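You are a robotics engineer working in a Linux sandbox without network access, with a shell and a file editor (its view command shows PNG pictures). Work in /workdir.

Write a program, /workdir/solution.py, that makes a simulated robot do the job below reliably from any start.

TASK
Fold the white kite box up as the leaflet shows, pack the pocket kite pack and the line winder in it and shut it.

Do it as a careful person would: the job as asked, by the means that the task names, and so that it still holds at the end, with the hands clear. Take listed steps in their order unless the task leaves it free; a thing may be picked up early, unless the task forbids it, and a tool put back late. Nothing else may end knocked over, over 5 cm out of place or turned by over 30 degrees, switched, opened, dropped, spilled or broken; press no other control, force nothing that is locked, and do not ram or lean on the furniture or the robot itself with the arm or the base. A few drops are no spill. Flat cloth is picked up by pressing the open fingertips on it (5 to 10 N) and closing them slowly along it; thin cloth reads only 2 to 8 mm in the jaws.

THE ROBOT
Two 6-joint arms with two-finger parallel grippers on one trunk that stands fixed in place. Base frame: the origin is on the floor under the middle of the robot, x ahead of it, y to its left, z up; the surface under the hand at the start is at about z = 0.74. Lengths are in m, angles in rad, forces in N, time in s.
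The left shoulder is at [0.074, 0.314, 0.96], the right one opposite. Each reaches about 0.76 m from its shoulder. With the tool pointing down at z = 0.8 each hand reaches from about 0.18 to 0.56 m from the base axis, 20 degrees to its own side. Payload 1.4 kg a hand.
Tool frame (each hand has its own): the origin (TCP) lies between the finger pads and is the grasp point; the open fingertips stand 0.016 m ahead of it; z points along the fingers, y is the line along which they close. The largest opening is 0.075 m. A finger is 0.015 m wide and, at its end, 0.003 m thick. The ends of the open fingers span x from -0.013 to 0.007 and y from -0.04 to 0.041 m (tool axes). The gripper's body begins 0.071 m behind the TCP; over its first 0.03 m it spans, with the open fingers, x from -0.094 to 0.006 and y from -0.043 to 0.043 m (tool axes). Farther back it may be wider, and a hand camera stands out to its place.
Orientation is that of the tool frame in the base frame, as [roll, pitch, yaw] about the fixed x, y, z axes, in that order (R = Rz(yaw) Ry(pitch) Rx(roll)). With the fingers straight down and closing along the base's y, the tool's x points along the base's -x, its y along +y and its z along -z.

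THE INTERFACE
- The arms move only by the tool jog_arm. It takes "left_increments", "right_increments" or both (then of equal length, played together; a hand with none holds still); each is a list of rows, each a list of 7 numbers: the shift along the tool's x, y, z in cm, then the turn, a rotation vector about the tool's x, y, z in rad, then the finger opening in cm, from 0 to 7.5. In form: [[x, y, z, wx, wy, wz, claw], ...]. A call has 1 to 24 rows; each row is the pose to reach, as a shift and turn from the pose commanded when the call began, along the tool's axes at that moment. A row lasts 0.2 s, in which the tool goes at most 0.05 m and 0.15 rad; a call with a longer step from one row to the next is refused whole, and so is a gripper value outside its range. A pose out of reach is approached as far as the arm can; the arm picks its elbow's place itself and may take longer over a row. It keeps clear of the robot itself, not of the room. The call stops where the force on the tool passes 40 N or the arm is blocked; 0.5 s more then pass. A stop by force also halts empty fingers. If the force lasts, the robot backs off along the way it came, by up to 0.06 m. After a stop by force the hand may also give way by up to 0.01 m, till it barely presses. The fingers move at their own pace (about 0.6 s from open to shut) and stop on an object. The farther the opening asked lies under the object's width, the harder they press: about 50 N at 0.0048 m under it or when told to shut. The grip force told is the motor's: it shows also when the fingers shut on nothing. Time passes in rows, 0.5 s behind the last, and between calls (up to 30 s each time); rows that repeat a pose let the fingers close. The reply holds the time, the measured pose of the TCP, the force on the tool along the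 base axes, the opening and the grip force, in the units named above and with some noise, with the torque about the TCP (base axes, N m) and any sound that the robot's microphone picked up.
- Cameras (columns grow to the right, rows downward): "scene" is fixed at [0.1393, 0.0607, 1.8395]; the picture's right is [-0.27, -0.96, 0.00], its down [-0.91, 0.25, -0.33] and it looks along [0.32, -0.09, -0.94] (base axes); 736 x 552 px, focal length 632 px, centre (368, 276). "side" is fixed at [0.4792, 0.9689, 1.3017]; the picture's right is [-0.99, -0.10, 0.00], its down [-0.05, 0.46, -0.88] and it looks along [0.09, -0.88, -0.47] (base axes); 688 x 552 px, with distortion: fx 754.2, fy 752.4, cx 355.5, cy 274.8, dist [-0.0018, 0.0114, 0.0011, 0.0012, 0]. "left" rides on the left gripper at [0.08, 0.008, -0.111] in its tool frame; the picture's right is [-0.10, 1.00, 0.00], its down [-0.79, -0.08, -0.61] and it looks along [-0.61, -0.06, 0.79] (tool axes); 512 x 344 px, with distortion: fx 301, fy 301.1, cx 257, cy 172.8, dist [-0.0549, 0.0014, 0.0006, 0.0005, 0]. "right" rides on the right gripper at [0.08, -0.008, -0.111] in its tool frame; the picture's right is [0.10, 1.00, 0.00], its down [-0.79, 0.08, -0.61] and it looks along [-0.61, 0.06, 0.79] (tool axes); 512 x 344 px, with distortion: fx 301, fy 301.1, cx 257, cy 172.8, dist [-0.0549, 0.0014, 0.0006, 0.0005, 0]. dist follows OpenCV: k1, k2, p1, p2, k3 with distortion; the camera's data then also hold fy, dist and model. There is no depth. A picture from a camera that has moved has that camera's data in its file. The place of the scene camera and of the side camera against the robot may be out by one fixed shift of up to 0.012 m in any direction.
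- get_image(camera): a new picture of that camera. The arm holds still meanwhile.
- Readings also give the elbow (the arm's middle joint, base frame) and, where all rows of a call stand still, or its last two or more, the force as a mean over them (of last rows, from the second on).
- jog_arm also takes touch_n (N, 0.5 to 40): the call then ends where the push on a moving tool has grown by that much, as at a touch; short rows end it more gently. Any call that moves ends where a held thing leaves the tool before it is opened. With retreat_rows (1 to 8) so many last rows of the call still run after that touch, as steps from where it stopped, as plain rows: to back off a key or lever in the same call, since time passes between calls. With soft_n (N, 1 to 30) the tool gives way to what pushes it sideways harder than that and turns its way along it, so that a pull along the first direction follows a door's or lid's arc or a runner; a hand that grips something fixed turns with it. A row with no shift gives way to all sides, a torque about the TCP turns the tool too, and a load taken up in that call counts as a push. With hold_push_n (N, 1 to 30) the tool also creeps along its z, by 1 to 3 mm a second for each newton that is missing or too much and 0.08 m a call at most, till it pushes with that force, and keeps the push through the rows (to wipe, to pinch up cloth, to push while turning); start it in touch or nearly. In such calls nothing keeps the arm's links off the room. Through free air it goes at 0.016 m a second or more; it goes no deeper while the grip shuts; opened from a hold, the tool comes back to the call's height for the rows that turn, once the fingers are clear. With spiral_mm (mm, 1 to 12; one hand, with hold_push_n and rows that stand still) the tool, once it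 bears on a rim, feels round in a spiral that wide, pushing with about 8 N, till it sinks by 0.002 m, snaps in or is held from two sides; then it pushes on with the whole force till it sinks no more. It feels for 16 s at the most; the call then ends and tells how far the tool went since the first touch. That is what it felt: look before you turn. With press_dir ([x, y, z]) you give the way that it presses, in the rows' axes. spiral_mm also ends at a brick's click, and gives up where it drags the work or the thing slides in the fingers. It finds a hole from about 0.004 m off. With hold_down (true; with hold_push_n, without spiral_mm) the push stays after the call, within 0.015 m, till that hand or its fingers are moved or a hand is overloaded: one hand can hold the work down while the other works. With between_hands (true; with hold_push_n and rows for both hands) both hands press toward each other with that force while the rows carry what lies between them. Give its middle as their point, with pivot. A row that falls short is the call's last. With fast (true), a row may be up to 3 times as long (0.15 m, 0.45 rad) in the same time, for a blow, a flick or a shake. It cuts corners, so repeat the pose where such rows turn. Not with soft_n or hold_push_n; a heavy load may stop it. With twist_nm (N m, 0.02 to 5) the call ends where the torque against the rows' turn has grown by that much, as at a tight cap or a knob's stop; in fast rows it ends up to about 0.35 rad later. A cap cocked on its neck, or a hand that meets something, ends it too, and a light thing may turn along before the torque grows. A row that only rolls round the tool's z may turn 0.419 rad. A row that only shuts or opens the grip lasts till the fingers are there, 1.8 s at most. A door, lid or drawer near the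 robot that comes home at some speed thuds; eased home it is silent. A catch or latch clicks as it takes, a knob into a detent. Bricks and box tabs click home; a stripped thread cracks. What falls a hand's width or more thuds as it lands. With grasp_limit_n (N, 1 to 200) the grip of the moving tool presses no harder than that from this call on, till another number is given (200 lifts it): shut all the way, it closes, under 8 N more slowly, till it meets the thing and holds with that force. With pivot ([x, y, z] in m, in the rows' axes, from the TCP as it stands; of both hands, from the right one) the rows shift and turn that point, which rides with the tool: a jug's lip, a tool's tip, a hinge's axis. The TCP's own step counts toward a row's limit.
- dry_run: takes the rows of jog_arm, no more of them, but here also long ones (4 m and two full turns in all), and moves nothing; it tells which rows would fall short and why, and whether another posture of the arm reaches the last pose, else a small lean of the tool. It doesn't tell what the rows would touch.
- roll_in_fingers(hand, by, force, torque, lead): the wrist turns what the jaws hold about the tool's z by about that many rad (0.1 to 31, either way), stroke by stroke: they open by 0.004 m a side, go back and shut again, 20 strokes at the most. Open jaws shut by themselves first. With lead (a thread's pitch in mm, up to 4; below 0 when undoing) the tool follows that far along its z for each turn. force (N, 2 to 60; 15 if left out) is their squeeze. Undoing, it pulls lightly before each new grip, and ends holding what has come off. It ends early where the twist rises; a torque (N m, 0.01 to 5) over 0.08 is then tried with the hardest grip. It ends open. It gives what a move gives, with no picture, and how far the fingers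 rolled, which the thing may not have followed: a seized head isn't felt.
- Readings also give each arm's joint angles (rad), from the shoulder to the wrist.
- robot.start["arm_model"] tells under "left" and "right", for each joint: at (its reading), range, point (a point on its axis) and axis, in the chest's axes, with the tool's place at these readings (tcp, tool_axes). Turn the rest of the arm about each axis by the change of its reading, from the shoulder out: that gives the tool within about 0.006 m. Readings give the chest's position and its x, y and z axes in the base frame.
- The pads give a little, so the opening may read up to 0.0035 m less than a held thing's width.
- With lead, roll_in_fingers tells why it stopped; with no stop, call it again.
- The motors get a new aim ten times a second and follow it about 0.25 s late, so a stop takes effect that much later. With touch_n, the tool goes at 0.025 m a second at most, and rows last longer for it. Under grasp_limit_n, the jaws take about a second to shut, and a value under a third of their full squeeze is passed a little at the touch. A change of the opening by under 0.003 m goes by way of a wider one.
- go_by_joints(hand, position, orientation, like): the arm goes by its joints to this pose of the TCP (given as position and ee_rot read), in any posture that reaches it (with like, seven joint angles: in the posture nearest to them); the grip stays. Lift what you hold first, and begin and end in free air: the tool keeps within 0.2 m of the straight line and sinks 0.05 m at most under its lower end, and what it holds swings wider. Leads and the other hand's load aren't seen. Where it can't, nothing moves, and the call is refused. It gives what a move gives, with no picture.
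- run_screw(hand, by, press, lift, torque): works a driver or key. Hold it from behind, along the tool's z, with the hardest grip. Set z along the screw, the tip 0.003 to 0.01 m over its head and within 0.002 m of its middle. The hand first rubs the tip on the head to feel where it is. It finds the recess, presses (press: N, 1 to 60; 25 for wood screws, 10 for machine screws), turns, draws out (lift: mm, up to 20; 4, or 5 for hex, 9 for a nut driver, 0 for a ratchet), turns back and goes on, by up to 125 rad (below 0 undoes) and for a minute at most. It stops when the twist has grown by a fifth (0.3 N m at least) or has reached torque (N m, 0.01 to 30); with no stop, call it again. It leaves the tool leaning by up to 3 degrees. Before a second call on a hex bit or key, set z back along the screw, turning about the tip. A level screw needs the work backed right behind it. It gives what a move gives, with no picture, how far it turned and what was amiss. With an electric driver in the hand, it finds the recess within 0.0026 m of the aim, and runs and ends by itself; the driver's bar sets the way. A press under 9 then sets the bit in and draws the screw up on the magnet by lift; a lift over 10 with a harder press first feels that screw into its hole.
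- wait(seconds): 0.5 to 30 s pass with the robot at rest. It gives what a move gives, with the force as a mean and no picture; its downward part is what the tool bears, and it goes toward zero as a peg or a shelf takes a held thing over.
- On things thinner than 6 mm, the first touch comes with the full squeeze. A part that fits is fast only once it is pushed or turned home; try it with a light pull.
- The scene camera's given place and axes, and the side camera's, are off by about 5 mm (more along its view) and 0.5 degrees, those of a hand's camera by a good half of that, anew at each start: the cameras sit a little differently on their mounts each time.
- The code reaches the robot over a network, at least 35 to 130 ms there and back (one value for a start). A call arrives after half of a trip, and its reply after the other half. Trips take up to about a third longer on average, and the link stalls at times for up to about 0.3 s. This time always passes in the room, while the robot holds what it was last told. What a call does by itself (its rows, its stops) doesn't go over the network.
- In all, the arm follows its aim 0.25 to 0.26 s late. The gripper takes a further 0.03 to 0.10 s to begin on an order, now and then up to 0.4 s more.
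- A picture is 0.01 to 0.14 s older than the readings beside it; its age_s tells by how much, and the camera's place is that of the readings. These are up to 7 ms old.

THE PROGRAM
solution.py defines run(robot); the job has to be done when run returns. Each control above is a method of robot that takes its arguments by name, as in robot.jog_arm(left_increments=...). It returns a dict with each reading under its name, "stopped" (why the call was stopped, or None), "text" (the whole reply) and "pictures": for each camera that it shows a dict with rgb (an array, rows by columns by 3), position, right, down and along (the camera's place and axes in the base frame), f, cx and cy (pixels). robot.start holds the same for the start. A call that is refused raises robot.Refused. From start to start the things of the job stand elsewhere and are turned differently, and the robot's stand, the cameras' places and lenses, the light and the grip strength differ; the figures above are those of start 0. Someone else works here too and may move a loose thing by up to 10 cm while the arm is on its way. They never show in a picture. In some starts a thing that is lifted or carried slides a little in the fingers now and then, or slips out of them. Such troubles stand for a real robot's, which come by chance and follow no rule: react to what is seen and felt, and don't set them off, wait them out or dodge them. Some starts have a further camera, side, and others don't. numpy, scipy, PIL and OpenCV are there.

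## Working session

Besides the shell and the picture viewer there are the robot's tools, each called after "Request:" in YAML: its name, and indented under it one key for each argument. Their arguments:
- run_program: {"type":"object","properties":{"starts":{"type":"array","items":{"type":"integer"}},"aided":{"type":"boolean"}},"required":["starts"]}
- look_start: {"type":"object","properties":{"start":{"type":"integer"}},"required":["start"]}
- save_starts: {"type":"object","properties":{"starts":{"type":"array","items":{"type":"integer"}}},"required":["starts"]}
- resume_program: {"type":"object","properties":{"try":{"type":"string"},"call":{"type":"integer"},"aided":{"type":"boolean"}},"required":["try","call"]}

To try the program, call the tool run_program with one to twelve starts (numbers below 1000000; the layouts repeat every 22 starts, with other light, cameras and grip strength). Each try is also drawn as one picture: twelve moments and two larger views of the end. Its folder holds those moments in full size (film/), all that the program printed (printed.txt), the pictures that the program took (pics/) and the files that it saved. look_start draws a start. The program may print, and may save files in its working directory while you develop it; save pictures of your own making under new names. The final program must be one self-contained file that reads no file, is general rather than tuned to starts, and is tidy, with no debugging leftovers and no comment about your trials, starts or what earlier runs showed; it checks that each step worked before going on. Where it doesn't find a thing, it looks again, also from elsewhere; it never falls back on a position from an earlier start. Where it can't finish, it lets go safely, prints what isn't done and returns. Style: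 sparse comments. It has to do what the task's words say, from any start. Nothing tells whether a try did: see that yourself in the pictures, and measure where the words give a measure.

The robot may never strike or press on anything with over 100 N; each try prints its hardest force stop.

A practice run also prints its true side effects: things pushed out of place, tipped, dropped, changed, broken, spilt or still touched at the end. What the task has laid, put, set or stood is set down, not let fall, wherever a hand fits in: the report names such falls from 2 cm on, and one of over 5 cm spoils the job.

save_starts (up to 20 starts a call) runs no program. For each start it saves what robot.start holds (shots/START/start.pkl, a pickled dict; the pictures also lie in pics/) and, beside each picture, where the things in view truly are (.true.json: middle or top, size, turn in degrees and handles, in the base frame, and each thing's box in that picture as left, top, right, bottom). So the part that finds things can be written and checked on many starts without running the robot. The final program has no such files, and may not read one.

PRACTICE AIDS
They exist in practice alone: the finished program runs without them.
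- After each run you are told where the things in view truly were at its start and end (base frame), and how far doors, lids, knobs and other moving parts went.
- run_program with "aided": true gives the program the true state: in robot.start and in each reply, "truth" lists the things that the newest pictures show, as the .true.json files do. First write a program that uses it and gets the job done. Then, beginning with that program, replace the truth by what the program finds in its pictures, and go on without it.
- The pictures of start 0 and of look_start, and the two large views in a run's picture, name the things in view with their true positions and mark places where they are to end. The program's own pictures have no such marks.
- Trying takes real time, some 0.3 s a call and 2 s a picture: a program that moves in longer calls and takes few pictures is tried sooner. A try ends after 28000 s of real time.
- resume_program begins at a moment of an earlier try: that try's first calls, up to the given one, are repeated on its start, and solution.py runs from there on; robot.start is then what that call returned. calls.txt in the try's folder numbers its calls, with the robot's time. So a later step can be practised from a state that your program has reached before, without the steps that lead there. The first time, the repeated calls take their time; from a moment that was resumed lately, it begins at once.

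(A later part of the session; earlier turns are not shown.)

```bash
cd /workdir; python3 -c "
import pickle,cv2,numpy as np,json
d=pickle.load(open(f'shots/5/start.pkl','rb'))
im=d['pictures']['scene']['rgb'][:,:,::-1]
cv2.imwrite('v/a.png',cv2.resize(im[0:200,105:405],None,fx=5,fy=5,interpolation=cv2.INTER_CUBIC))
acc=[]
for s in [0,3,7,11,19,16,14,17]:
    d=pickle.load(open(f'shots/{s}/start.pkl','rb'))
    p=d['pictures']['scene']
    t=json.load(open(f'shots/{s}/pics/000_scene.true.json'))['things'][0]
    c=np.array(t['centre']);y=np.radians(t['yaw'])
    u,v=np.meshgrid(np.arange(-250,250,.5)/1000,np.arange(320,-180,-.5)/1000)
    P=np.stack([c[0]+u*np.cos(y)-v*np.sin(y),c[1]+u*np.sin(y)+v*np.cos(y),0*u+.743],-1)-p['position']
    z=P@p['along']
    o=cv2.remap(p['rgb'][:,:,::-1],(P@p['right']/z*p['f']+p['cx']).astype('f4'),(P@p['down']/z*p['f']+p['cy']).astype('f4'),cv2.INTER_CUBIC)
    acc.append(o)
cv2.imwrite('v/b.png',np.hstack([acc[0],acc[2]]))
"
```

```text
(no output)
```

View /workdir/v/a.png

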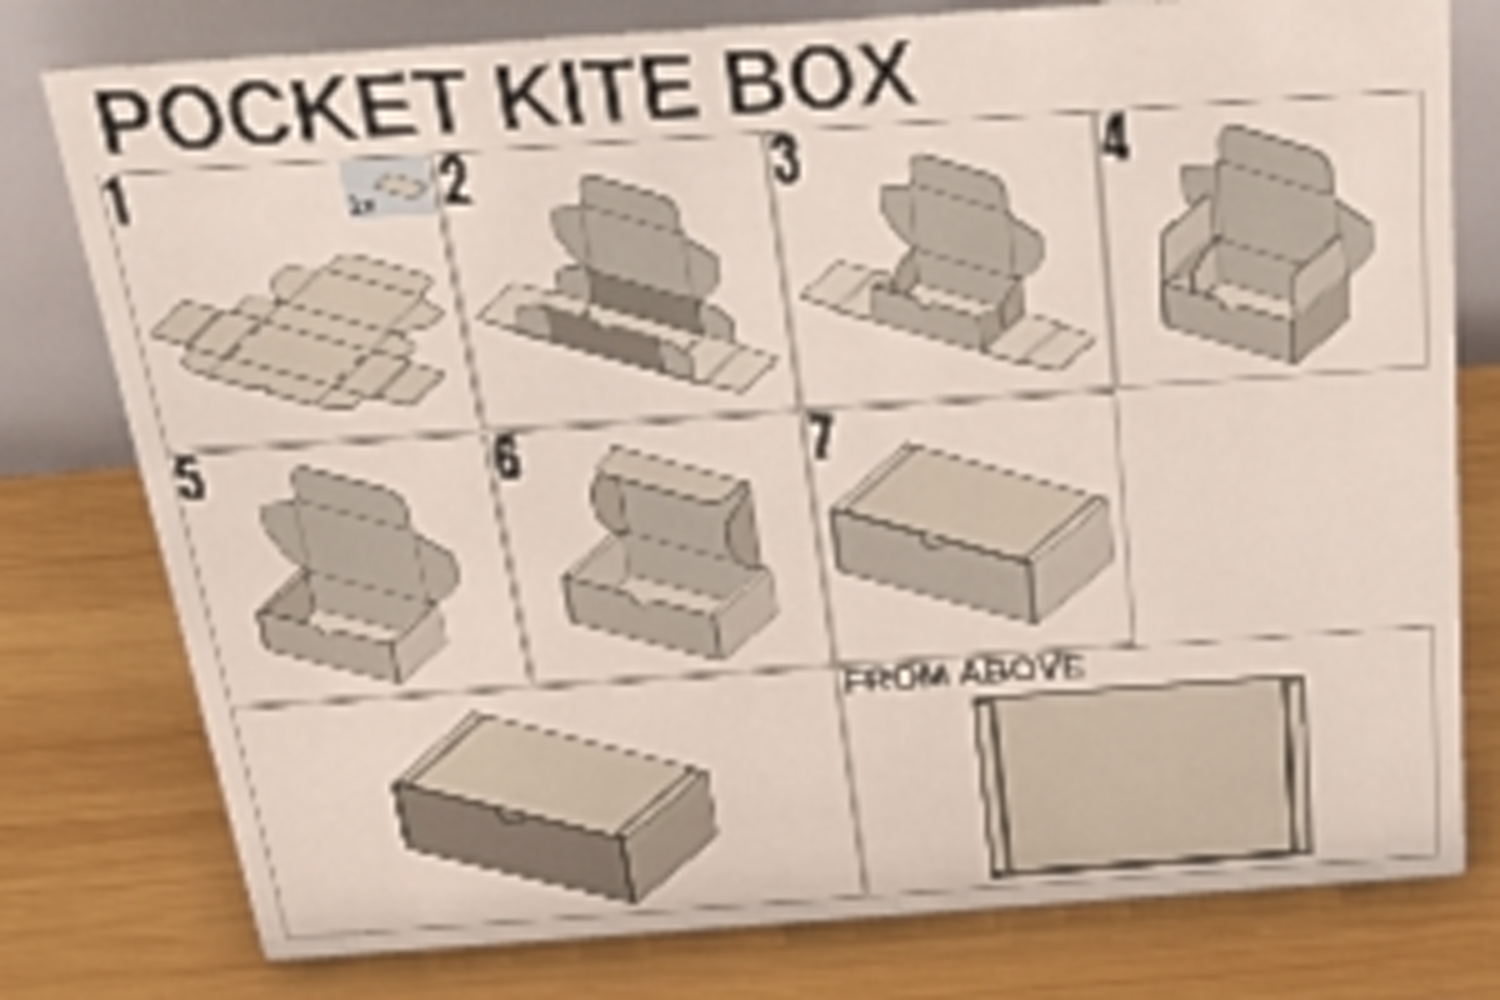

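View /workdir/v/b.png

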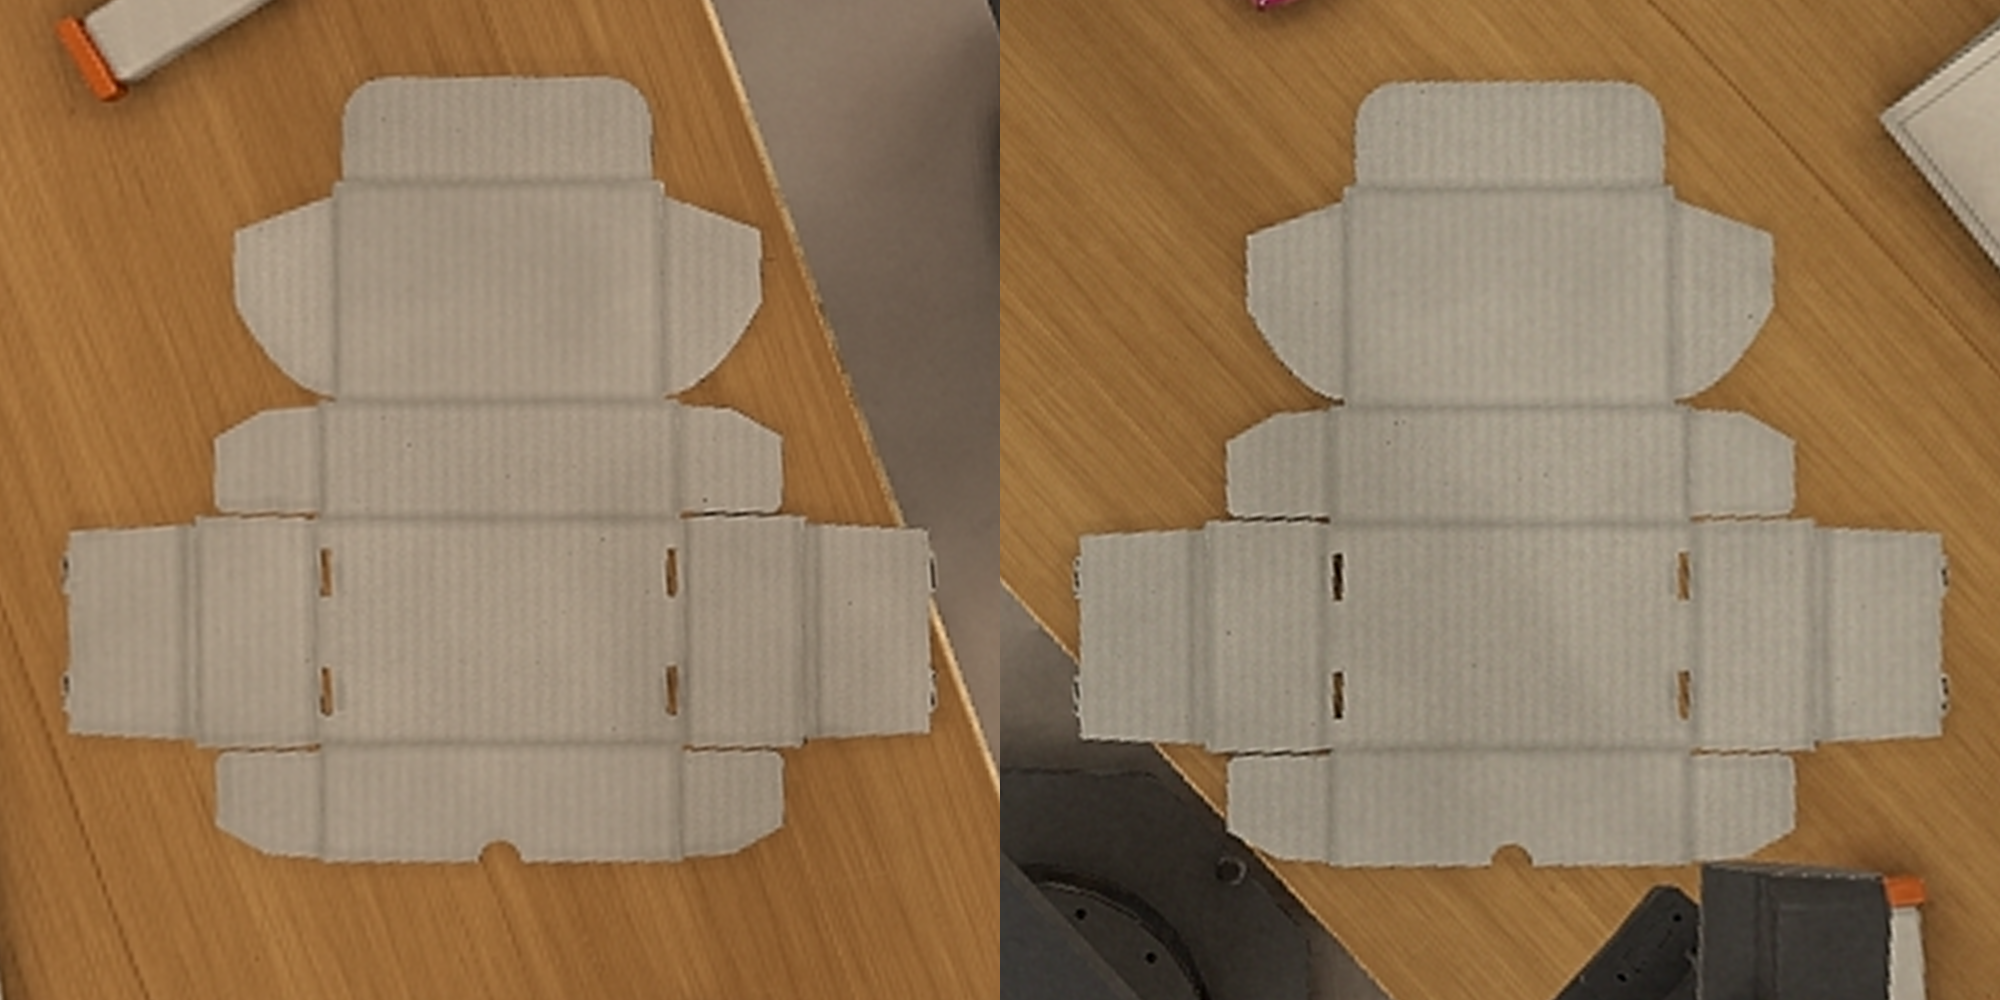

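```bash
cd /workdir; mkdir -p dev; cat > solution.py <<'EOF'
import numpy as np, time, os, sys
from scipy.spatial.transform import Rotation as Rot
def run(robot):
    print(os.getcwd(), os.listdir('.'), sys.version)
    print(robot.start['text'])
    print([a for a in dir(robot) if not a.startswith('_')])
    r=robot.go_by_joints(hand='left',position=[0.36,0.25,0.90],orientation=[np.pi,0,np.pi])
    print(r['text']); print(list(r), list(r.get('pictures',{})))
    r=robot.go_by_joints(hand='right',position=[0.36,-0.12,0.90],orientation=[np.pi,0,np.pi])
    print(r['text'])
    for c in ['scene','side','left','right']:
        r=robot.get_image(camera=c)
    print(r['text'], list(r))
    r=robot.jog_arm(left_increments=[[0,0,2,0,0,0,0],[0,0,4,0,0,0,0],[0,0,6,0,0,0,0],[0,0,6,0,0,0,0]])
    print(r['text']); print(list(r), list(r.get('pictures',{})))
    r=robot.dry_run(left_increments=[[-40,0,2,0,0,0,0]])
    print(r['text'])
    r=robot.jog_arm(left_increments=[[0,0,2*i,0,0,0,0] for i in range(1,7)],touch_n=5)
    print(r['text']); print(r['stopped'])
    r=robot.wait(seconds=1)
    print(r['text'])
    for c in ['scene','side','left','right']:
        r=robot.get_image(camera=c)
    r=robot.jog_arm(left_increments=[[0,0,-2*i,0,0,0,0] for i in range(1,3)])
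    print(r['text'])
    print(r.get('truth'))
EOF
```

```text
(no output)
```

Request:
run_program:
  starts: [11]
  aided: true

```text
start 11: the program ran to its end; ended at 13 s after 15 calls; force stops 0; side effects: none; picture: runs/003_start11/film.png
truly, at the start (base frame, m): white kite box middle [0.427, 0.127, 0.741], turned -88.0 degrees; pocket kite pack middle [0.482, 0.465, 0.749], turned -140.0 degrees; white kite box inside top [0.431, 0.127, 0.743], turned -88.0 degrees; line winder middle [0.51, -0.203, 0.748], turned 90.0 degrees; white kite box left inner wall middle [0.419, 0.315, 0.741], turned to 0.0 degrees (shut 90.0, open 0.0); white kite box left wall top middle [0.421, 0.282, 0.741], turned to 0.0 degrees (shut 90.0, open 0.0); white kite box left front ear middle [0.338, 0.238, 0.741], turned to -0.0 degrees (shut 90.0, open 0.0); white kite box left outer wall middle [0.422, 0.25, 0.741], turned to -0.0 degrees (shut 90.0, open 0.0); white kite box right inner wall middle [0.435, -0.061, 0.741], turned to 0.0 degrees (shut 90.0, open 0.0)
truly, at the end (base frame, m): white kite box middle [0.427, 0.127, 0.742], turned -88.0 degrees; pocket kite pack middle [0.482, 0.465, 0.749], turned -140.0 degrees; white kite box inside top [0.431, 0.127, 0.743], turned -88.0 degrees; line winder middle [0.51, -0.203, 0.748], turned 90.0 degrees; white kite box left front ear middle [0.338, 0.238, 0.742], turned to -0.0 degrees (shut 90.0, open 0.0); white kite box left outer wall middle [0.422, 0.25, 0.742], turned to -0.0 degrees (shut 90.0, open 0.0); white kite box left wall top middle [0.421, 0.282, 0.742], turned to 0.1 degrees (shut 90.0, open 0.0); white kite box left inner wall middle [0.419, 0.315, 0.742], turned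 to -0.0 degrees (shut 90.0, open 0.0); white kite box front wall middle [0.342, 0.123, 0.742], turned to 0.0 degrees (shut 90.0, open 0.0); white kite box left back ear middle [0.507, 0.245, 0.742], turned to -0.0 degrees (shut 90.0, open 0.0); white kite box right inner wall middle [0.435, -0.061, 0.742], turned to -0.0 degrees (shut 90.0, open 0.0); white kite box right wall top middle [0.434, -0.029, 0.742], turned to -0.0 degrees (shut 90.0, open 0.0); white kite box back wall middle [0.513, 0.13, 0.742], turned to -0.0 degrees (shut 90.0, open 0.0); white kite box right front ear middle [0.348, 0.008, 0.742], turned to -0.0 degrees (shut 90.0, open 0.0); white kite box right outer wall middle [0.433, 0.004, 0.742], turned to 0.0 degrees (shut 90.0, open 0.0); white kite box left lid wing middle [0.594, 0.238, 0.742], turned to 0.0 degrees (shut 90.0, open 0.0)
truly, parts that move: white kite box left inner wall turns from 90 (shut) to 0 (open) degrees: 0 at the start, 0 to 0 on the way, -0 at the end; white kite box left wall top turns from 90 (shut) to 0 (open) degrees: 0 at the start, 0 to 0.1 on the way, 0.1 at the end; white kite box left front ear turns from 90 (shut) to 0 (open) degrees: -0 at the start, -0 to -0 on the way, -0 at the end; white kite box left outer wall turns from 90 (shut) to 0 (open) degrees: -0 at the start, -0 to -0 on the way, -0 at the end; white kite box right inner wall turns from 90 (shut) to 0 (open) degrees: 0 at the start, 0 to 0 on the way, -0 at the end; white kite box front wall turns from 90 (shut) to 0 (open) degrees: 0 at the start, 0 to 0 on the way, 0 at the end; white kite box left back ear turns from 90 (shut) to 0 (open) degrees: 0 at the start, 0 to 0 on the way, -0 at the end; white kite box back wall turns from 90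 (shut) to 0 (open) degrees: -0 at the start, -0 to -0 on the way, -0 at the end
'white kite box left front ear', 'centre': [0.338, 0.238, 0.742], 'handles': [[0.341, 0.257, 0.742]], 'moves': 'turns', 'axis': [1.0, 0.04, 0.0], 'pivot': [0.337, 0.213, 0.742], 'now': -0.0, 'shut_open': [90.0, 0.0]}, {'name': 'white kite box left outer wall', 'centre': [0.422, 0.25, 0.742], 'moves': 'turns', 'axis': [1.0, 0.04, 0.0], 'pivot': [0.423, 0.22, 0.742], 'now': -0.0, 'shut_open': [90.0, 0.0]}, {'name': 'white kite box left wall top', 'centre': [0.421, 0.282, 0.742], 'moves': 'turns', 'axis': [1.0, 0.04, 0.0], 'pivot': [0.421, 0.279, 0.741], 'now': 0.1, 'shut_open': [90.0, 0.0]}, {'name': 'white kite box left inner wall', 'centre': [0.419, 0.315, 0.742], 'handles': [[0.418, 0.336, 0.742]], 'moves': 'turns', 'axis': [1.0, 0.04, 0.0], 'pivot': [0.42, 0.286, 0.742], 'now': -0.0, 'shut_open': [90.0, 0.0]}, {'name': 'white kite box front wall', 'centre': [0.342, 0.123, 0.742], 'moves': 'turns', 'axis': [-0.04, 1.0, 0.0], 'pivot': [0.371, 0.124, 0.742], 'now': 0.0, 'shut_open': [90.0, 0.0]}, {'name': 'white kite box left back ear', 'centre': [0.507, 0.245, 0.742], 'handles': [[0.502, 0.264, 0.742]], 'moves': 'turns', 'axis': [1.0, 0.04, 0.0], 'pivot': [0.51, 0.22, 0.742], 'now': -0.0, 'shut_open': [90.0, 0.0]}, {'name': 'white kite box right inner wall', 'centre': [0.435, -0.061, 0.742], 'handles': [[0.436, -0.083, 0.742]], 'moves': 'turns', 'axis': [-1.0, -0.04, 0.0], 'pivot': [0.434, -0.032, 0.742], 'now': -0.0, 'shut_open': [90.0, 0.0]}, {'name': 'white kite box right wall top', 'centre': [0.434, -0.029, 0.742], 'moves': 'turns', 'axis': [-1.0, -0.04, 0.0], 'pivot': [0.434, -0.025, 0.742], 'now': -0.0, 'shut_open': [90.0, 0.0]}, {'name': 'white kite box back wall', 'centre': [0.513, 0.13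, 0.742], 'moves': 'turns', 'axis': [0.04, -1.0, 0.0], 'pivot': [0.484, 0.129, 0.742], 'now': -0.0, 'shut_open': [90.0, 0.0]}, {'name': 'white kite box right front ear', 'centre': [0.348, 0.008, 0.742], 'handles': [[0.352, -0.011, 0.742]], 'moves': 'turns', 'axis': [-1.0, -0.04, 0.0], 'pivot': [0.344, 0.033, 0.742], 'now': -0.0, 'shut_open': [90.0, 0.0]}, {'name': 'white kite box right outer wall', 'centre': [0.433, 0.004, 0.742], 'moves': 'turns', 'axis': [-1.0, -0.04, 0.0], 'pivot': [0.431, 0.033, 0.742], 'now': 0.0, 'shut_open': [90.0, 0.0]}, {'name': 'white kite box left lid wing', 'centre': [0.594, 0.238, 0.742], 'handles': [[0.605, 0.258, 0.742]], 'moves': 'turns', 'axis': [1.0, 0.04, 0.0], 'pivot': [0.592, 0.216, 0.742], 'now': 0.0, 'shut_open': [90.0, 0.0]}]
```

```bash
cd /workdir/runs/003_start11; ls . pics film; cat calls.txt | cut -c1-200; head -c 7000 printed.txt | grep -v -e elbow -e chest -e torque
```

```text
.:
calls.txt
film
film.png
pics
printed.txt
solution.py

film:
00_0s.png
01_0s.png
02_3s.png
03_3s.png
04_3s.png
05_10s.png
06_10s.png
07_12s.png
08_12s.png
09_12s.png
10_13s.png
11_13s.png

pics:
000_left.json
000_left.png
000_right.json
000_right.png
000_scene.json
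000_scene.png
000_side.json
000_side.png
003_scene.json
003_scene.png
004_side.json
004_side.png
005_left.json
005_left.png
006_right.json
006_right.png
012_scene.json
012_scene.png
013_side.json
013_side.png
014_left.json
014_left.png
015_right.json
015_right.png
1 1.5 s go_by_joints
2 2.9 s go_by_joints
3 3.0 s get_image
4 3.2 s get_image
5 3.3 s get_image
6 3.5 s get_image
7 4.9 s jog_arm
8 5.1 s dry_run
9 9.8 s jog_arm
10 11.4 s wait
11 11.7 s get_image
12 11.9 s get_image
13 12.1 s get_image
14 12.2 s get_image
15 13.3 s jog_arm
/workdir/runs/003_start11 ['.link', 'solution.py', 'printed.txt', 'pics'] 3.13.15 (main, Aug  5 2026, 12:25:43) [GCC 15.3.0]
time_s: 0.0
left_position: [0.2569, 0.5897, 0.954]
left_ee_rot: [3.124, 0.0, -3.138]
left_force: [-0.2, 0.7, 0.2]
left_width: 0.075
left_finger_force: 0.0
left_joint angles: [-0.873, 0.396, 0.0, 1.45, 1.283, 1.583, -0.869]
right_position: [0.2981, -0.4015, 0.9728]
right_ee_rot: [-3.133, -0.009, 3.138]
right_force: [-0.8, 1.0, 0.4]
right_width: 0.075
right_finger_force: 0.0
right_joint angles: [-0.34, 0.11, 0.0, 1.738, 1.297, 1.581, -0.335]
['Refused', 'start']
time_s: 1.5
left_position: [0.3612, 0.2516, 0.8982]
left_ee_rot: [-3.14, -0.005, -3.14]
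left_force: [5.1, 0.3, 0.3]
left_width: 0.075
left_finger_force: 0.0
left_joint angles: [0.138, 0.339, 0.0, 1.756, 1.052, 1.567, 0.14]
right_position: [0.2981, -0.4016, 0.9728]
right_ee_rot: [-3.133, -0.009, 3.138]
right_force: [-0.2, 0.6, -0.4]
right_width: 0.075
right_finger_force: 0.1
right_joint angles: [-0.34, 0.11, 0.0, 1.738, 1.297, 1.583, -0.335]
time_s: 2.9
left_position: [0.3609, 0.25, 0.8985]
left_ee_rot: [-3.138, -0.005, 3.14]
left_force: [3.0, -0.4, -0.1]
left_width: 0.075
left_finger_force: 0.1
left_joint angles: [0.143, 0.339, 0.0, 1.756, 1.052, 1.567, 0.14]
right_position: [0.3595, -0.1211, 0.9029]
right_ee_rot: [3.137, 0.004, -3.138]
right_force: [-4.0, -3.2, -0.4]
right_width: 0.075
right_finger_force: 0.0
right_joint angles: [0.48, 0.469, 0.0, 1.55, 1.117, 1.567, 0.476]
taken ['stopped', 'text', 'taken', 'truth', 'pictures']
time_s: 4.9
left_position: [0.362, 0.2496, 0.8443]
left_ee_rot: [-3.138, 0.011, 3.14]
left_force: [-1.1, 0.7, 3.3]
left_width: 0.0
left_finger_force: 42.0
left_joint angles: [0.143, 0.405, 0.0, 1.892, 0.834, 1.569, 0.141]
right_position: [0.3589, -0.12, 0.9028]
right_ee_rot: [3.137, 0.003, -3.135]
right_force: [-5.1, -2.7, -1.2]
right_width: 0.075
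right_finger_force: 0.0
right_joint angles: [0.482, 0.469, 0.0, 1.55, 1.117, 1.567, 0.476]
left joints allow a turn about the tool's z of: [2.269, -1.92]
left hand would fall short: row 1 (row 1: joint 4 at its end (1 is at the shoulder); short by 0.222 m and 0.0 rad; no clear posture reaches the last pose from here)
time_s: 9.8
left_position: [0.3632, 0.2496, 0.7576]
left_ee_rot: [-3.138, 0.011, 3.141]
left_force: [-0.2, 0.6, 0.5]
left_width: 0.0
left_finger_force: 41.0
left_joint angles: [0.143, 0.606, 0.0, 1.993, 0.532, 1.569, 0.141]
right_position: [0.3592, -0.1197, 0.9031]
right_ee_rot: [3.134, 0.003, -3.135]
right_force: [0.3, 0.4, 0.2]
right_width: 0.075
right_finger_force: 0.1
right_joint angles: [0.482, 0.469, 0.0, 1.548, 1.117, 1.566, 0.475]
left joints allow a turn about the tool's z of: [2.269, -1.92]
stopped in row 5 (left hand): the force on the tool changed by as much as was asked; the commanded pose now lies on the row's line, as far along as the tool got
stopped in row 5 (left hand): the force on the tool changed by as much as was asked; the commanded pose now lies on the row's line, as far along as the tool got
time_s: 11.4
left_position: [0.3633, 0.2496, 0.7577]
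left_ee_rot: [-3.138, 0.011, 3.141]
left_force: [-1.0, 0.3, 1.0]
left_mean force: [-0.09, 0.2, 0.83]
left_width: 0.0
left_finger_force: 41.7
left_joint angles: [0.143, 0.606, 0.0, 1.993, 0.532, 1.569, 0.141]
right_position: [0.3592, -0.1197, 0.9031]
right_ee_rot: [3.134, 0.003, -3.135]
right_force: [0.3, 0.2, 0.6]
right_mean force: [0.06, 0.08, 0.1]
right_width: 0.075
right_finger_force: 0.1
right_joint angles: [0.482, 0.469, 0.0, 1.548, 1.117, 1.566, 0.475]
time_s: 13.3
left_position: [0.3593, 0.2506, 0.7915]
left_ee_rot: [-3.14, -0.002, 3.141]
left_force: [-0.8, 0.1, -2.0]
left_width: 0.0
left_finger_force: 42.2
left_joint angles: [0.141, 0.517, 0.0, 1.969, 0.656, 1.569, 0.141]
right_position: [0.3592, -0.1197, 0.9031]
right_ee_rot: [3.134, 0.003, -3.135]
right_force: [0.6, -0.3, -0.1]
right_width: 0.075
right_finger_force: 0.1
right_joint angles: [0.482, 0.469, 0.0, 1.548, 1.117, 1.566, 0.475]
left joints allow a turn about the tool's z of: [2.269, -1.92]
[{'name': 'white kite box', 'centre': [0.427, 0.127, 0.742], 'size': [0.186, 0.113, 0.003], 'yaw': -88.0, 'tilt': 0, 'foot_top_z': [0.74, 0.743]}, {'name': 'pocket kite pack', 'centre': [0.482, 0.465, 0.749], 'size': [0.13, 0.046, 0.019], 'yaw': -140.0, 'tilt': 0, 'foot_top_z': [0.74, 0.759]}, {'name': 'white kite box inside', 'top': [0.431, 0.127, 0.743], 'size': [0.142, 0.086]
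```

View /workdir/runs/003_start11/film.png

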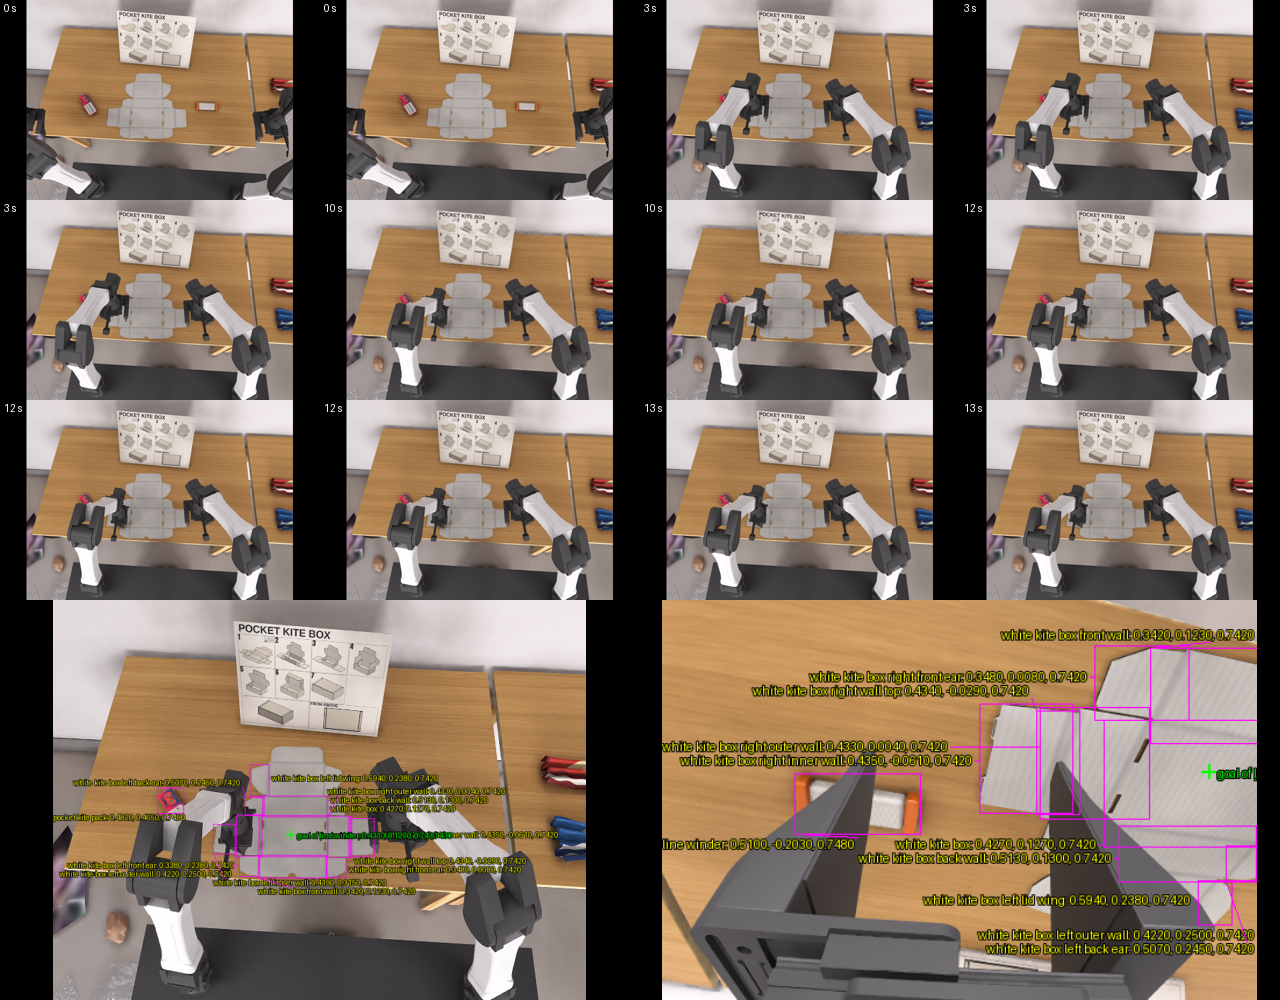

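```bash
cd /workdir/runs/003_start11/pics; python3 -c "
import cv2,numpy as np
a=[cv2.imread(f) for f in ['004_side.png','013_side.png']]
b=[cv2.imread(f) for f in ['005_left.png','014_left.png']]
b=[cv2.resize(x,(688,462)) for x in b]
cv2.imwrite('/workdir/v/a.png',np.vstack([np.hstack(a),np.hstack(b)]))
"; cd /workdir; python3 -c "
import json,glob,numpy as np,collections
acc=collections.defaultdict(list)
for f in glob.glob('shots/*/pics/*.true.json'):
    d=json.load(open(f))['things']
    s=f.split('/')[1]
    b=json.load(open(f'shots/{s}/pics/000_scene.true.json'))['things'][0]
    c=np.array(b['centre']);y=np.radians(b['yaw']);R=np.array([[np.cos(y),np.sin(y),0],[-np.sin(y),np.cos(y),0],[0,0,1]])
    for t in d:
        if 'pivot' in t: acc[t['name'][15:]].append(np.r_[R@(t['pivot']-c)*1000,R@(t['centre']-c)*1000,R@t['axis'],t['shut_open']])
np.set_printoptions(precision=1,suppress=True,linewidth=150)
for k,v in sorted(acc.items()): print(k.ljust(20),len(v),np.mean(v,0))
"
```

```text
back wall            72 [-0.2 56.5  0.  -0.2 86.   0.   1.   0.   0.  90.   0. ]
front wall           60 [  0.2 -56.5   0.    0.3 -85.9   0.   -1.   -0.    0.   90.    0. ]
left back ear        64 [ -90.1   86.5    0.  -115.1   84.3    0.    -0.     1.     0.    90.     0. ]
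left front ear       48 [ -89.8  -87.     0.  -114.8  -85.     0.    -0.     1.     0.    90.     0. ]
left inner wall      52 [-159.    -0.1    0.  -188.1   -0.1    0.    -0.     1.     0.    90.     0. ]
left lid wing        44 [ -82.2  168.6    0.  -104.1  171.1    0.    -0.     1.     0.    90.     0. ]
left outer wall      60 [ -93.3   -0.     0.  -123.    -0.2    0.     0.     1.     0.    90.     0. ]
left wall top        48 [-152.2   -0.1    0.  -155.7   -0.3    0.    -0.     1.     0.    90.     0. ]
lid                  48 [ -0.3 115.4   0.   -0.5 170.5   0.    1.    0.    0.   90.    0. ]
right back ear       72 [ 89.7  87.    0.  114.6  85.    0.    0.   -1.    0.   90.    0. ]
right front ear      60 [ 90.  -86.7   0.  114.8 -84.3   0.    0.   -1.    0.   90.    0. ]
right inner wall     72 [159.2   0.3   0.  188.1   0.4   0.    0.   -1.    0.   90.    0. ]
right lid wing       52 [ 81.4 169.    0.  103.1 171.6   0.    0.   -1.    0.   90.    0. ]
right outer wall     68 [ 93.3   0.1   0.  123.    0.2   0.    0.   -1.    0.   90.    0. ]
right wall top       72 [152.4   0.3   0.  155.8   0.4   0.    0.   -1.    0.   90.    0. ]
tuck flap            48 [ -0.7 225.1   0.   -0.8 251.    0.    1.    0.    0.   90.    0. ]
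```

View /workdir/v/a.png

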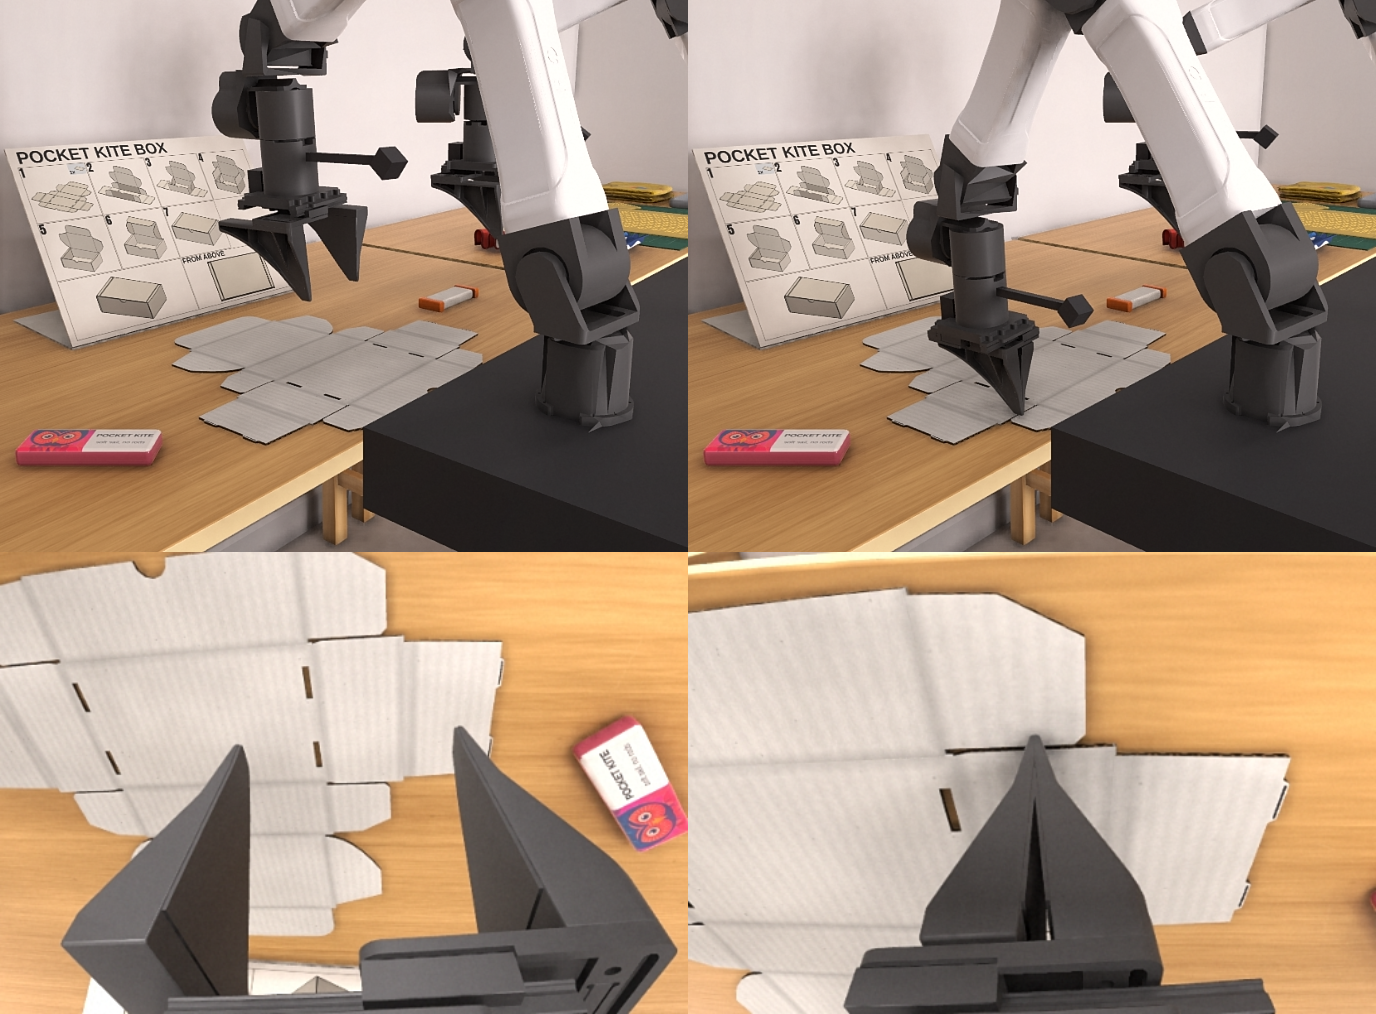

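```bash
cd /workdir
cat > dev/lib0.py <<'EOF'
import numpy as np, cv2, pickle
from scipy.spatial.transform import Rotation as Rot
np.set_printoptions(precision=4,suppress=True,linewidth=160)
def unit(v): v=np.asarray(v,float); return v/np.linalg.norm(v)
def rv(v): return Rot.from_rotvec(np.asarray(v,float)).as_matrix()
def logr(R): return Rot.from_matrix(R).as_rotvec()
def rpy(a): return Rot.from_euler('xyz',a).as_matrix()
def frame(z,x=None,y=None):
    z=unit(z)
    if x is not None:
        x=np.asarray(x,float); x=unit(x-z*(x@z)); y=np.cross(z,x)
    else:
        y=np.asarray(y,float); y=unit(y-z*(y@z)); x=np.cross(y,z)
    return np.column_stack([x,y,z])
class Bot:
    def __init__(s,robot):
        s.r=robot; s.last=robot.start; s.p={}; s.R={}; s.g={}
        for h in ('left','right'):
            if h+'_position' in s.last:
                s.p[h]=np.array(s.last[h+'_position']); s.R[h]=rpy(s.last[h+'_ee_rot']); s.g[h]=s.last[h+'_width']
    def pos(s,h): return np.array(s.last[h+'_position'])
    def rot(s,h): return rpy(s.last[h+'_ee_rot'])
    def go(s,h,p,R):
        s.last=s.r.go_by_joints(hand=h,position=list(map(float,p)),orientation=list(map(float,Rot.from_matrix(R).as_euler('xyz'))))
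        s.p[h]=np.array(p,float); s.R[h]=R
        if s.last['stopped']: print('STOP go',s.last['stopped'])
    def move(s,step=0.02,turn=0.1,hold=0,kw={},**paths):
        "paths: hand=[(p,R,g),...] with equal numbers of waypoints; None keeps"
        n=max(len(v) for v in paths.values())
        cur={h:(s.p[h],s.R[h],s.g[h]) for h in paths}; rows={h:[] for h in paths}
        for i in range(n):
            nxt={}
            for h,v in paths.items():
                w=v[min(i,len(v)-1)]; w=tuple(w)+(None,)*(3-len(w))
                nxt[h]=tuple(c if a is None else (np.array(a,float) if k<2 else a) for k,(a,c) in enumerate(zip(w,cur[h])))
            m=max(1,*[int(np.ceil(max(np.linalg.norm(nxt[h][0]-cur[h][0])/step,np.linalg.norm(logr(cur[h][1].T@nxt[h][1]))/turn)-1e-6)) for h in paths])
            for h in paths:
                a,b=cur[h],nxt[h]; w=logr(a[1].T@b[1])
                rows[h]+=[(a[0]+(b[0]-a[0])*k/m,a[1]@rv(w*k/m),a[2]+(b[2]-a[2])*k/m) for k in range(1,m+1)]
            cur=nxt
        for h in paths: rows[h]+=[rows[h][-1]]*hold
        N=len(next(iter(rows.values())))
        for i in range(0,N,24):
            args={h+'_increments':[[*map(float,s.R[h].T@(p-s.p[h])*100),*map(float,logr(s.R[h].T@R)),float(np.clip(g*100,0,7.5))] for p,R,g in rows[h][i:i+24]] for h in paths}
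            s.last=s.r.jog_arm(**args,**kw)
            for h in paths: s.p[h],s.R[h],s.g[h]=rows[h][min(i+23,N-1)]
            ex=[l for l in s.last['text'].split('\n') if not l.startswith(('left_','right_','time','chest','left joints','right joints'))]
            if ex: print('  NOTE',ex)
            if s.last['stopped']:
                for h in paths: s.p[h],s.R[h]=s.pos(h),s.rot(h)
                return False
        return True
    def show(s,h,tag=''):
        print(tag,h,'pos',s.pos(h),'err',((s.pos(h)-s.p[h])*1000).round(1),'rerr',np.degrees(logr(s.rot(h)@s.R[h].T)).round(1),'F',s.last[h+'_force'],'w',s.last[h+'_width'])
    def snap(s,*cams,tag=''):
        for c in cams:
            r=s.r.get_image(camera=c)
        t=r.get('truth')
        if t: print('  ',tag,{x['name'][15:]:round(x['now']) for x in t if 'now' in x and abs(x['now'])>0.5},[(x['centre'],x['yaw'],x['tilt']) for x in t if x['name']=='white kite box'])
TIP=0.016
def tip(p,R,off=(0,0,TIP)): return np.array(p,float)-R@np.array(off)
EOF
cat > dev/sheet.py <<'EOF'
import sys,glob,cv2,numpy as np,os
# usage: sheet.py RUN pattern [cols] [width] [crop l t r b]
run=sys.argv[1]
if run=='last': run=sorted(glob.glob('/workdir/runs/*'),key=lambda p:int(os.path.basename(p).split('_')[0]))[-1]
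else: run=glob.glob(f'/workdir/runs/{int(run):03d}_*')[0]
fs=[]
for pat in sys.argv[2].split(','): fs+=glob.glob(f'{run}/pics/{pat}.png')
fs=sorted(set(fs),key=lambda f:int(os.path.basename(f).split('_')[0]))
cols=int(sys.argv[3]) if len(sys.argv)>3 else 3
W=int(sys.argv[4]) if len(sys.argv)>4 else 512
crop=list(map(int,sys.argv[5:9]))
ims=[]
for f in fs:
    im=cv2.imread(f)
    if crop and ('scene' in f or 'side' in f): im=im[crop[1]:crop[3],crop[0]:crop[2]]
    im=cv2.resize(im,(W,int(W*im.shape[0]/im.shape[1])),interpolation=cv2.INTER_AREA if W<im.shape[1] else cv2.INTER_CUBIC)
    cv2.putText(im,os.path.basename(f)[:-4],(4,16),0,.55,(0,0,255),2); ims.append(im)
H=max(i.shape[0] for i in ims)
ims=[np.pad(i,((0,H-i.shape[0]),(0,0),(0,0))) for i in ims]
while len(ims)%cols: ims.append(ims[0]*0)
cv2.imwrite('/workdir/v/a.png',np.vstack([np.hstack(ims[i:i+cols]) for i in range(0,len(ims),cols)]))
print(run,len(fs))
EOF
cat > dev/e1.py <<'EOF'
def run(robot):
    b=Bot(robot)
    C=np.array([0.427,0.127,0.74]); B=rv([0,0,np.radians(-88)])
    W=lambda u,v,z: C+B@np.array([u,v,z])/1000
    RD=frame([0,0,-1],x=[-1,0,0])
    # right hand holds the base, left hand scoops the left inner wall
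    RR=frame([0.3,0.3,-1],x=[-1,-1,0])
    b.go('right',tip(W(50,0,60),RR),RR)
    t=np.radians(55)
    RL=frame(B@[np.sin(t),0,-np.cos(t)],x=B@[0,-1,0])
    b.go('left',tip(W(-250,0,60),RL),RL)
    b.move(left=[(None,None,0)],right=[(None,None,0)],hold=2)
    for z in (10,0,-5,-10,-15):
        b.move(right=[(tip(W(50,0,z),RR),)],hold=1); b.show('right',z)
    for z in (10,0,-4,-8):
        b.move(left=[(tip(W(-240,0,z),RL),)],hold=1); b.show('left',z)
    b.snap('left','side')
    for u in (-225,-215,-205,-195):
        b.move(left=[(tip(W(u,0,-5),RL),)],hold=1,step=0.005); b.show('left',u)
        b.snap('side',tag=u)
    for z in (5,15,30):
        b.move(left=[(tip(W(-195,0,z),RL),)],hold=1,step=0.005); b.show('left',z)
        b.snap('side',tag=z)
EOF
cat dev/lib0.py dev/e1.py > solution.py
```

```text
(no output)
```

Request:
run_program:
  starts: [11]
  aided: true

```text
start 11: the program ran to its end; ended at 26 s after 28 calls; force stops 0; side effects: gift box is still touched; picture: runs/004_start11/film.png
truly, at the start (base frame, m): white kite box middle [0.427, 0.127, 0.741], turned -88.0 degrees; pocket kite pack middle [0.482, 0.465, 0.749], turned -140.0 degrees; white kite box inside top [0.431, 0.127, 0.743], turned -88.0 degrees; line winder middle [0.51, -0.203, 0.748], turned 90.0 degrees; white kite box left inner wall middle [0.419, 0.315, 0.741], turned to 0.0 degrees (shut 90.0, open 0.0); white kite box left wall top middle [0.421, 0.282, 0.741], turned to 0.0 degrees (shut 90.0, open 0.0); white kite box left front ear middle [0.338, 0.238, 0.741], turned to -0.0 degrees (shut 90.0, open 0.0); white kite box left outer wall middle [0.422, 0.25, 0.741], turned to -0.0 degrees (shut 90.0, open 0.0); white kite box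 right inner wall middle [0.435, -0.061, 0.741], turned to 0.0 degrees (shut 90.0, open 0.0)
truly, at the end (base frame, m): white kite box middle [0.427, 0.127, 0.741], turned -88.0 degrees; pocket kite pack middle [0.482, 0.418, 0.749], turned -140.0 degrees; white kite box inside top [0.431, 0.127, 0.743], turned -88.0 degrees; line winder middle [0.51, -0.203, 0.748], turned 90.0 degrees; white kite box left inner wall middle [0.419, 0.315, 0.741], turned to -0.0 degrees (shut 90.0, open 0.0); white kite box left wall top middle [0.421, 0.283, 0.741], turned to -0.0 degrees (shut 90.0, open 0.0); white kite box right outer wall middle [0.433, 0.004, 0.741], turned to 0.0 degrees (shut 90.0, open 0.0); white kite box left outer wall middle [0.422, 0.25, 0.741], turned to -0.0 degrees (shut 90.0, open 0.0); white kite box right wall top middle [0.434, -0.029, 0.741], turned to -0.0 degrees (shut 90.0, open 0.0); white kite box front wall middle [0.342, 0.123, 0.741], turned to 0.0 degrees (shut 90.0, open 0.0); white kite box right front ear middle [0.348, 0.008, 0.742], turned to 0.0 degrees (shut 90.0, open 0.0); white kite box back wall middle [0.514, 0.131, 0.741], turned to 0.0 degrees (shut 90.0, open 0.0); white kite box right back ear middle [0.517, 0.016, 0.741], turned to 0.0 degrees (shut 90.0, open 0.0); white kite box left back ear middle [0.507, 0.245, 0.742], turned to -0.0 degrees (shut 90.0, open 0.0); white kite box right inner wall middle [0.436, -0.061, 0.742], turned to -0.0 degrees (shut 90.0, open 0.0); white kite box left front ear middle [0.338, 0.238, 0.742], turned to -0.0 degrees (shut 90.0, open 0.0)
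truly, parts that move: white kite box left inner wall turns from 90 (shut) to 0 (open) degrees: 0 at the start, 0 to 0 on the way, -0 at the end; white kite box left wall top turns from 90 (shut) to 0 (open) degrees: 0 at the start, 0 to 0 on the way, -0 at the end; white kite box left front ear turns from 90 (shut) to 0 (open) degrees: -0 at the start, -0 to -0 on the way, -0 at the end; white kite box left outer wall turns from 90 (shut) to 0 (open) degrees: -0 at the start, -0 to -0 on the way, -0 at the end; white kite box right inner wall turns from 90 (shut) to 0 (open) degrees: 0 at the start, 0 to 0 on the way, -0 at the end; white kite box right outer wall turns from 90 (shut) to 0 (open) degrees: -0 at the start, -0 to -0 on the way, 0 at the end; white kite box front wall turns from 90 (shut) to 0 (open) degrees: 0 at the start, 0 to 0 on the way, 0 at the end; white kite box right front ear turns from 90 (shut) to 0 (open) degrees: -0 at the start, -0 to -0 on the way, 0 at the end
10 right pos [0.4252 0.0759 0.7739] err [0.9 3.3 9.2] rerr [ 0.6 -0.5  0.4] F [0.4, -0.5, 1.1] w 0.0
0 right pos [0.4253 0.0761 0.764 ] err [1.  3.5 9.3] rerr [ 0.5 -0.5  0.4] F [0.0, 0.7, 2.8] w 0.0
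-5 right pos [0.4252 0.0761 0.7636] err [ 0.9  3.5 13.9] rerr [ 0.5 -0.5  0.4] F [-1.1, 0.0, 4.1] w 0.0
-10 right pos [0.4251 0.0759 0.7629] err [ 0.8  3.3 18.2] rerr [ 0.5 -0.5  0.4] F [-1.6, -1.1, 6.7] w 0.0
-15 right pos [0.4251 0.076  0.7626] err [ 0.8  3.4 22.9] rerr [ 0.5 -0.5  0.4] F [-2.4, -2.0, 7.2] w 0.0
10 left pos [0.4186 0.3835 0.7635] err [0.4 3.5 4.3] rerr [ 0.9 -0.5 -0.4] F [-0.7, 0.0, 1.4] w 0.0
0 left pos [0.4174 0.3824 0.7529] err [-0.8  2.4  3.7] rerr [ 0.6 -0.3 -0.2] F [-0.9, 0.9, 0.7] w 0.0
-4 left pos [0.4175 0.382  0.751 ] err [-0.7  2.   5.8] rerr [ 0.5 -0.3 -0.2] F [-4.6, -2.2, 3.1] w 0.0
-8 left pos [0.4181 0.381  0.7509] err [-0.1  1.   9.7] rerr [-0.1 -0.2  0.2] F [-5.6, -4.3, 4.9] w 0.0
    {} [([0.427, 0.127, 0.741], -88.0, 0)]
-225 left pos [0.4181 0.3664 0.7515] err [-0.6  1.4  7.3] rerr [-1.2  0.3  1. ] F [4.3, 3.8, 0.3] w 0.0
   -225 {} [([0.427, 0.127, 0.741], -88.0, 0)]
-215 left pos [0.4189 0.3562 0.7513] err [-0.1  1.2  7.1] rerr [-1.3  0.3  1. ] F [3.2, 5.0, 0.7] w 0.0
   -215 {} [([0.427, 0.127, 0.741], -88.0, 0)]
-205 left pos [0.4199 0.3467 0.751 ] err [0.5 1.7 6.8] rerr [-1.2  0.2  0.9] F [4.0, 3.5, 1.4] w 0.0
   -205 {} [([0.427, 0.127, 0.741], -88.0, 0)]
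-195 left pos [0.4204 0.3369 0.7509] err [0.7 1.9 6.7] rerr [-1.2  0.2  1. ] F [6.3, 6.7, -0.6] w 0.0
   -195 {} [([0.427, 0.127, 0.741], -88.0, 0)]
5 left pos [0.4178 0.3342 0.7518] err [-1.9 -0.8 -2.4] rerr [-1.1  0.4  0.6] F [5.2, 4.3, -0.2] w 0.0
   5 {} [([0.427, 0.127, 0.741], -88.0, 0)]
15 left pos [0.4202 0.3348 0.7591] err [ 0.5 -0.2 -5.1] rerr [-0.7 -0.3  0.5] F [3.1, 2.7, -2.7] w 0.0
   15 {} [([0.427, 0.127, 0.741], -88.0, 0)]
30 left pos [0.4205 0.3352 0.7738] err [ 0.8  0.2 -5.4] rerr [-0.6 -0.5  0.5] F [3.6, 3.0, -2.2] w 0.0
   30 {} [([0.427, 0.127, 0.741], -88.0, 0)]
```

```bash
cd /workdir; python3 dev/sheet.py 4 '*_left,*_side' 4 480
```

```text
/workdir/runs/004_start11 11
```

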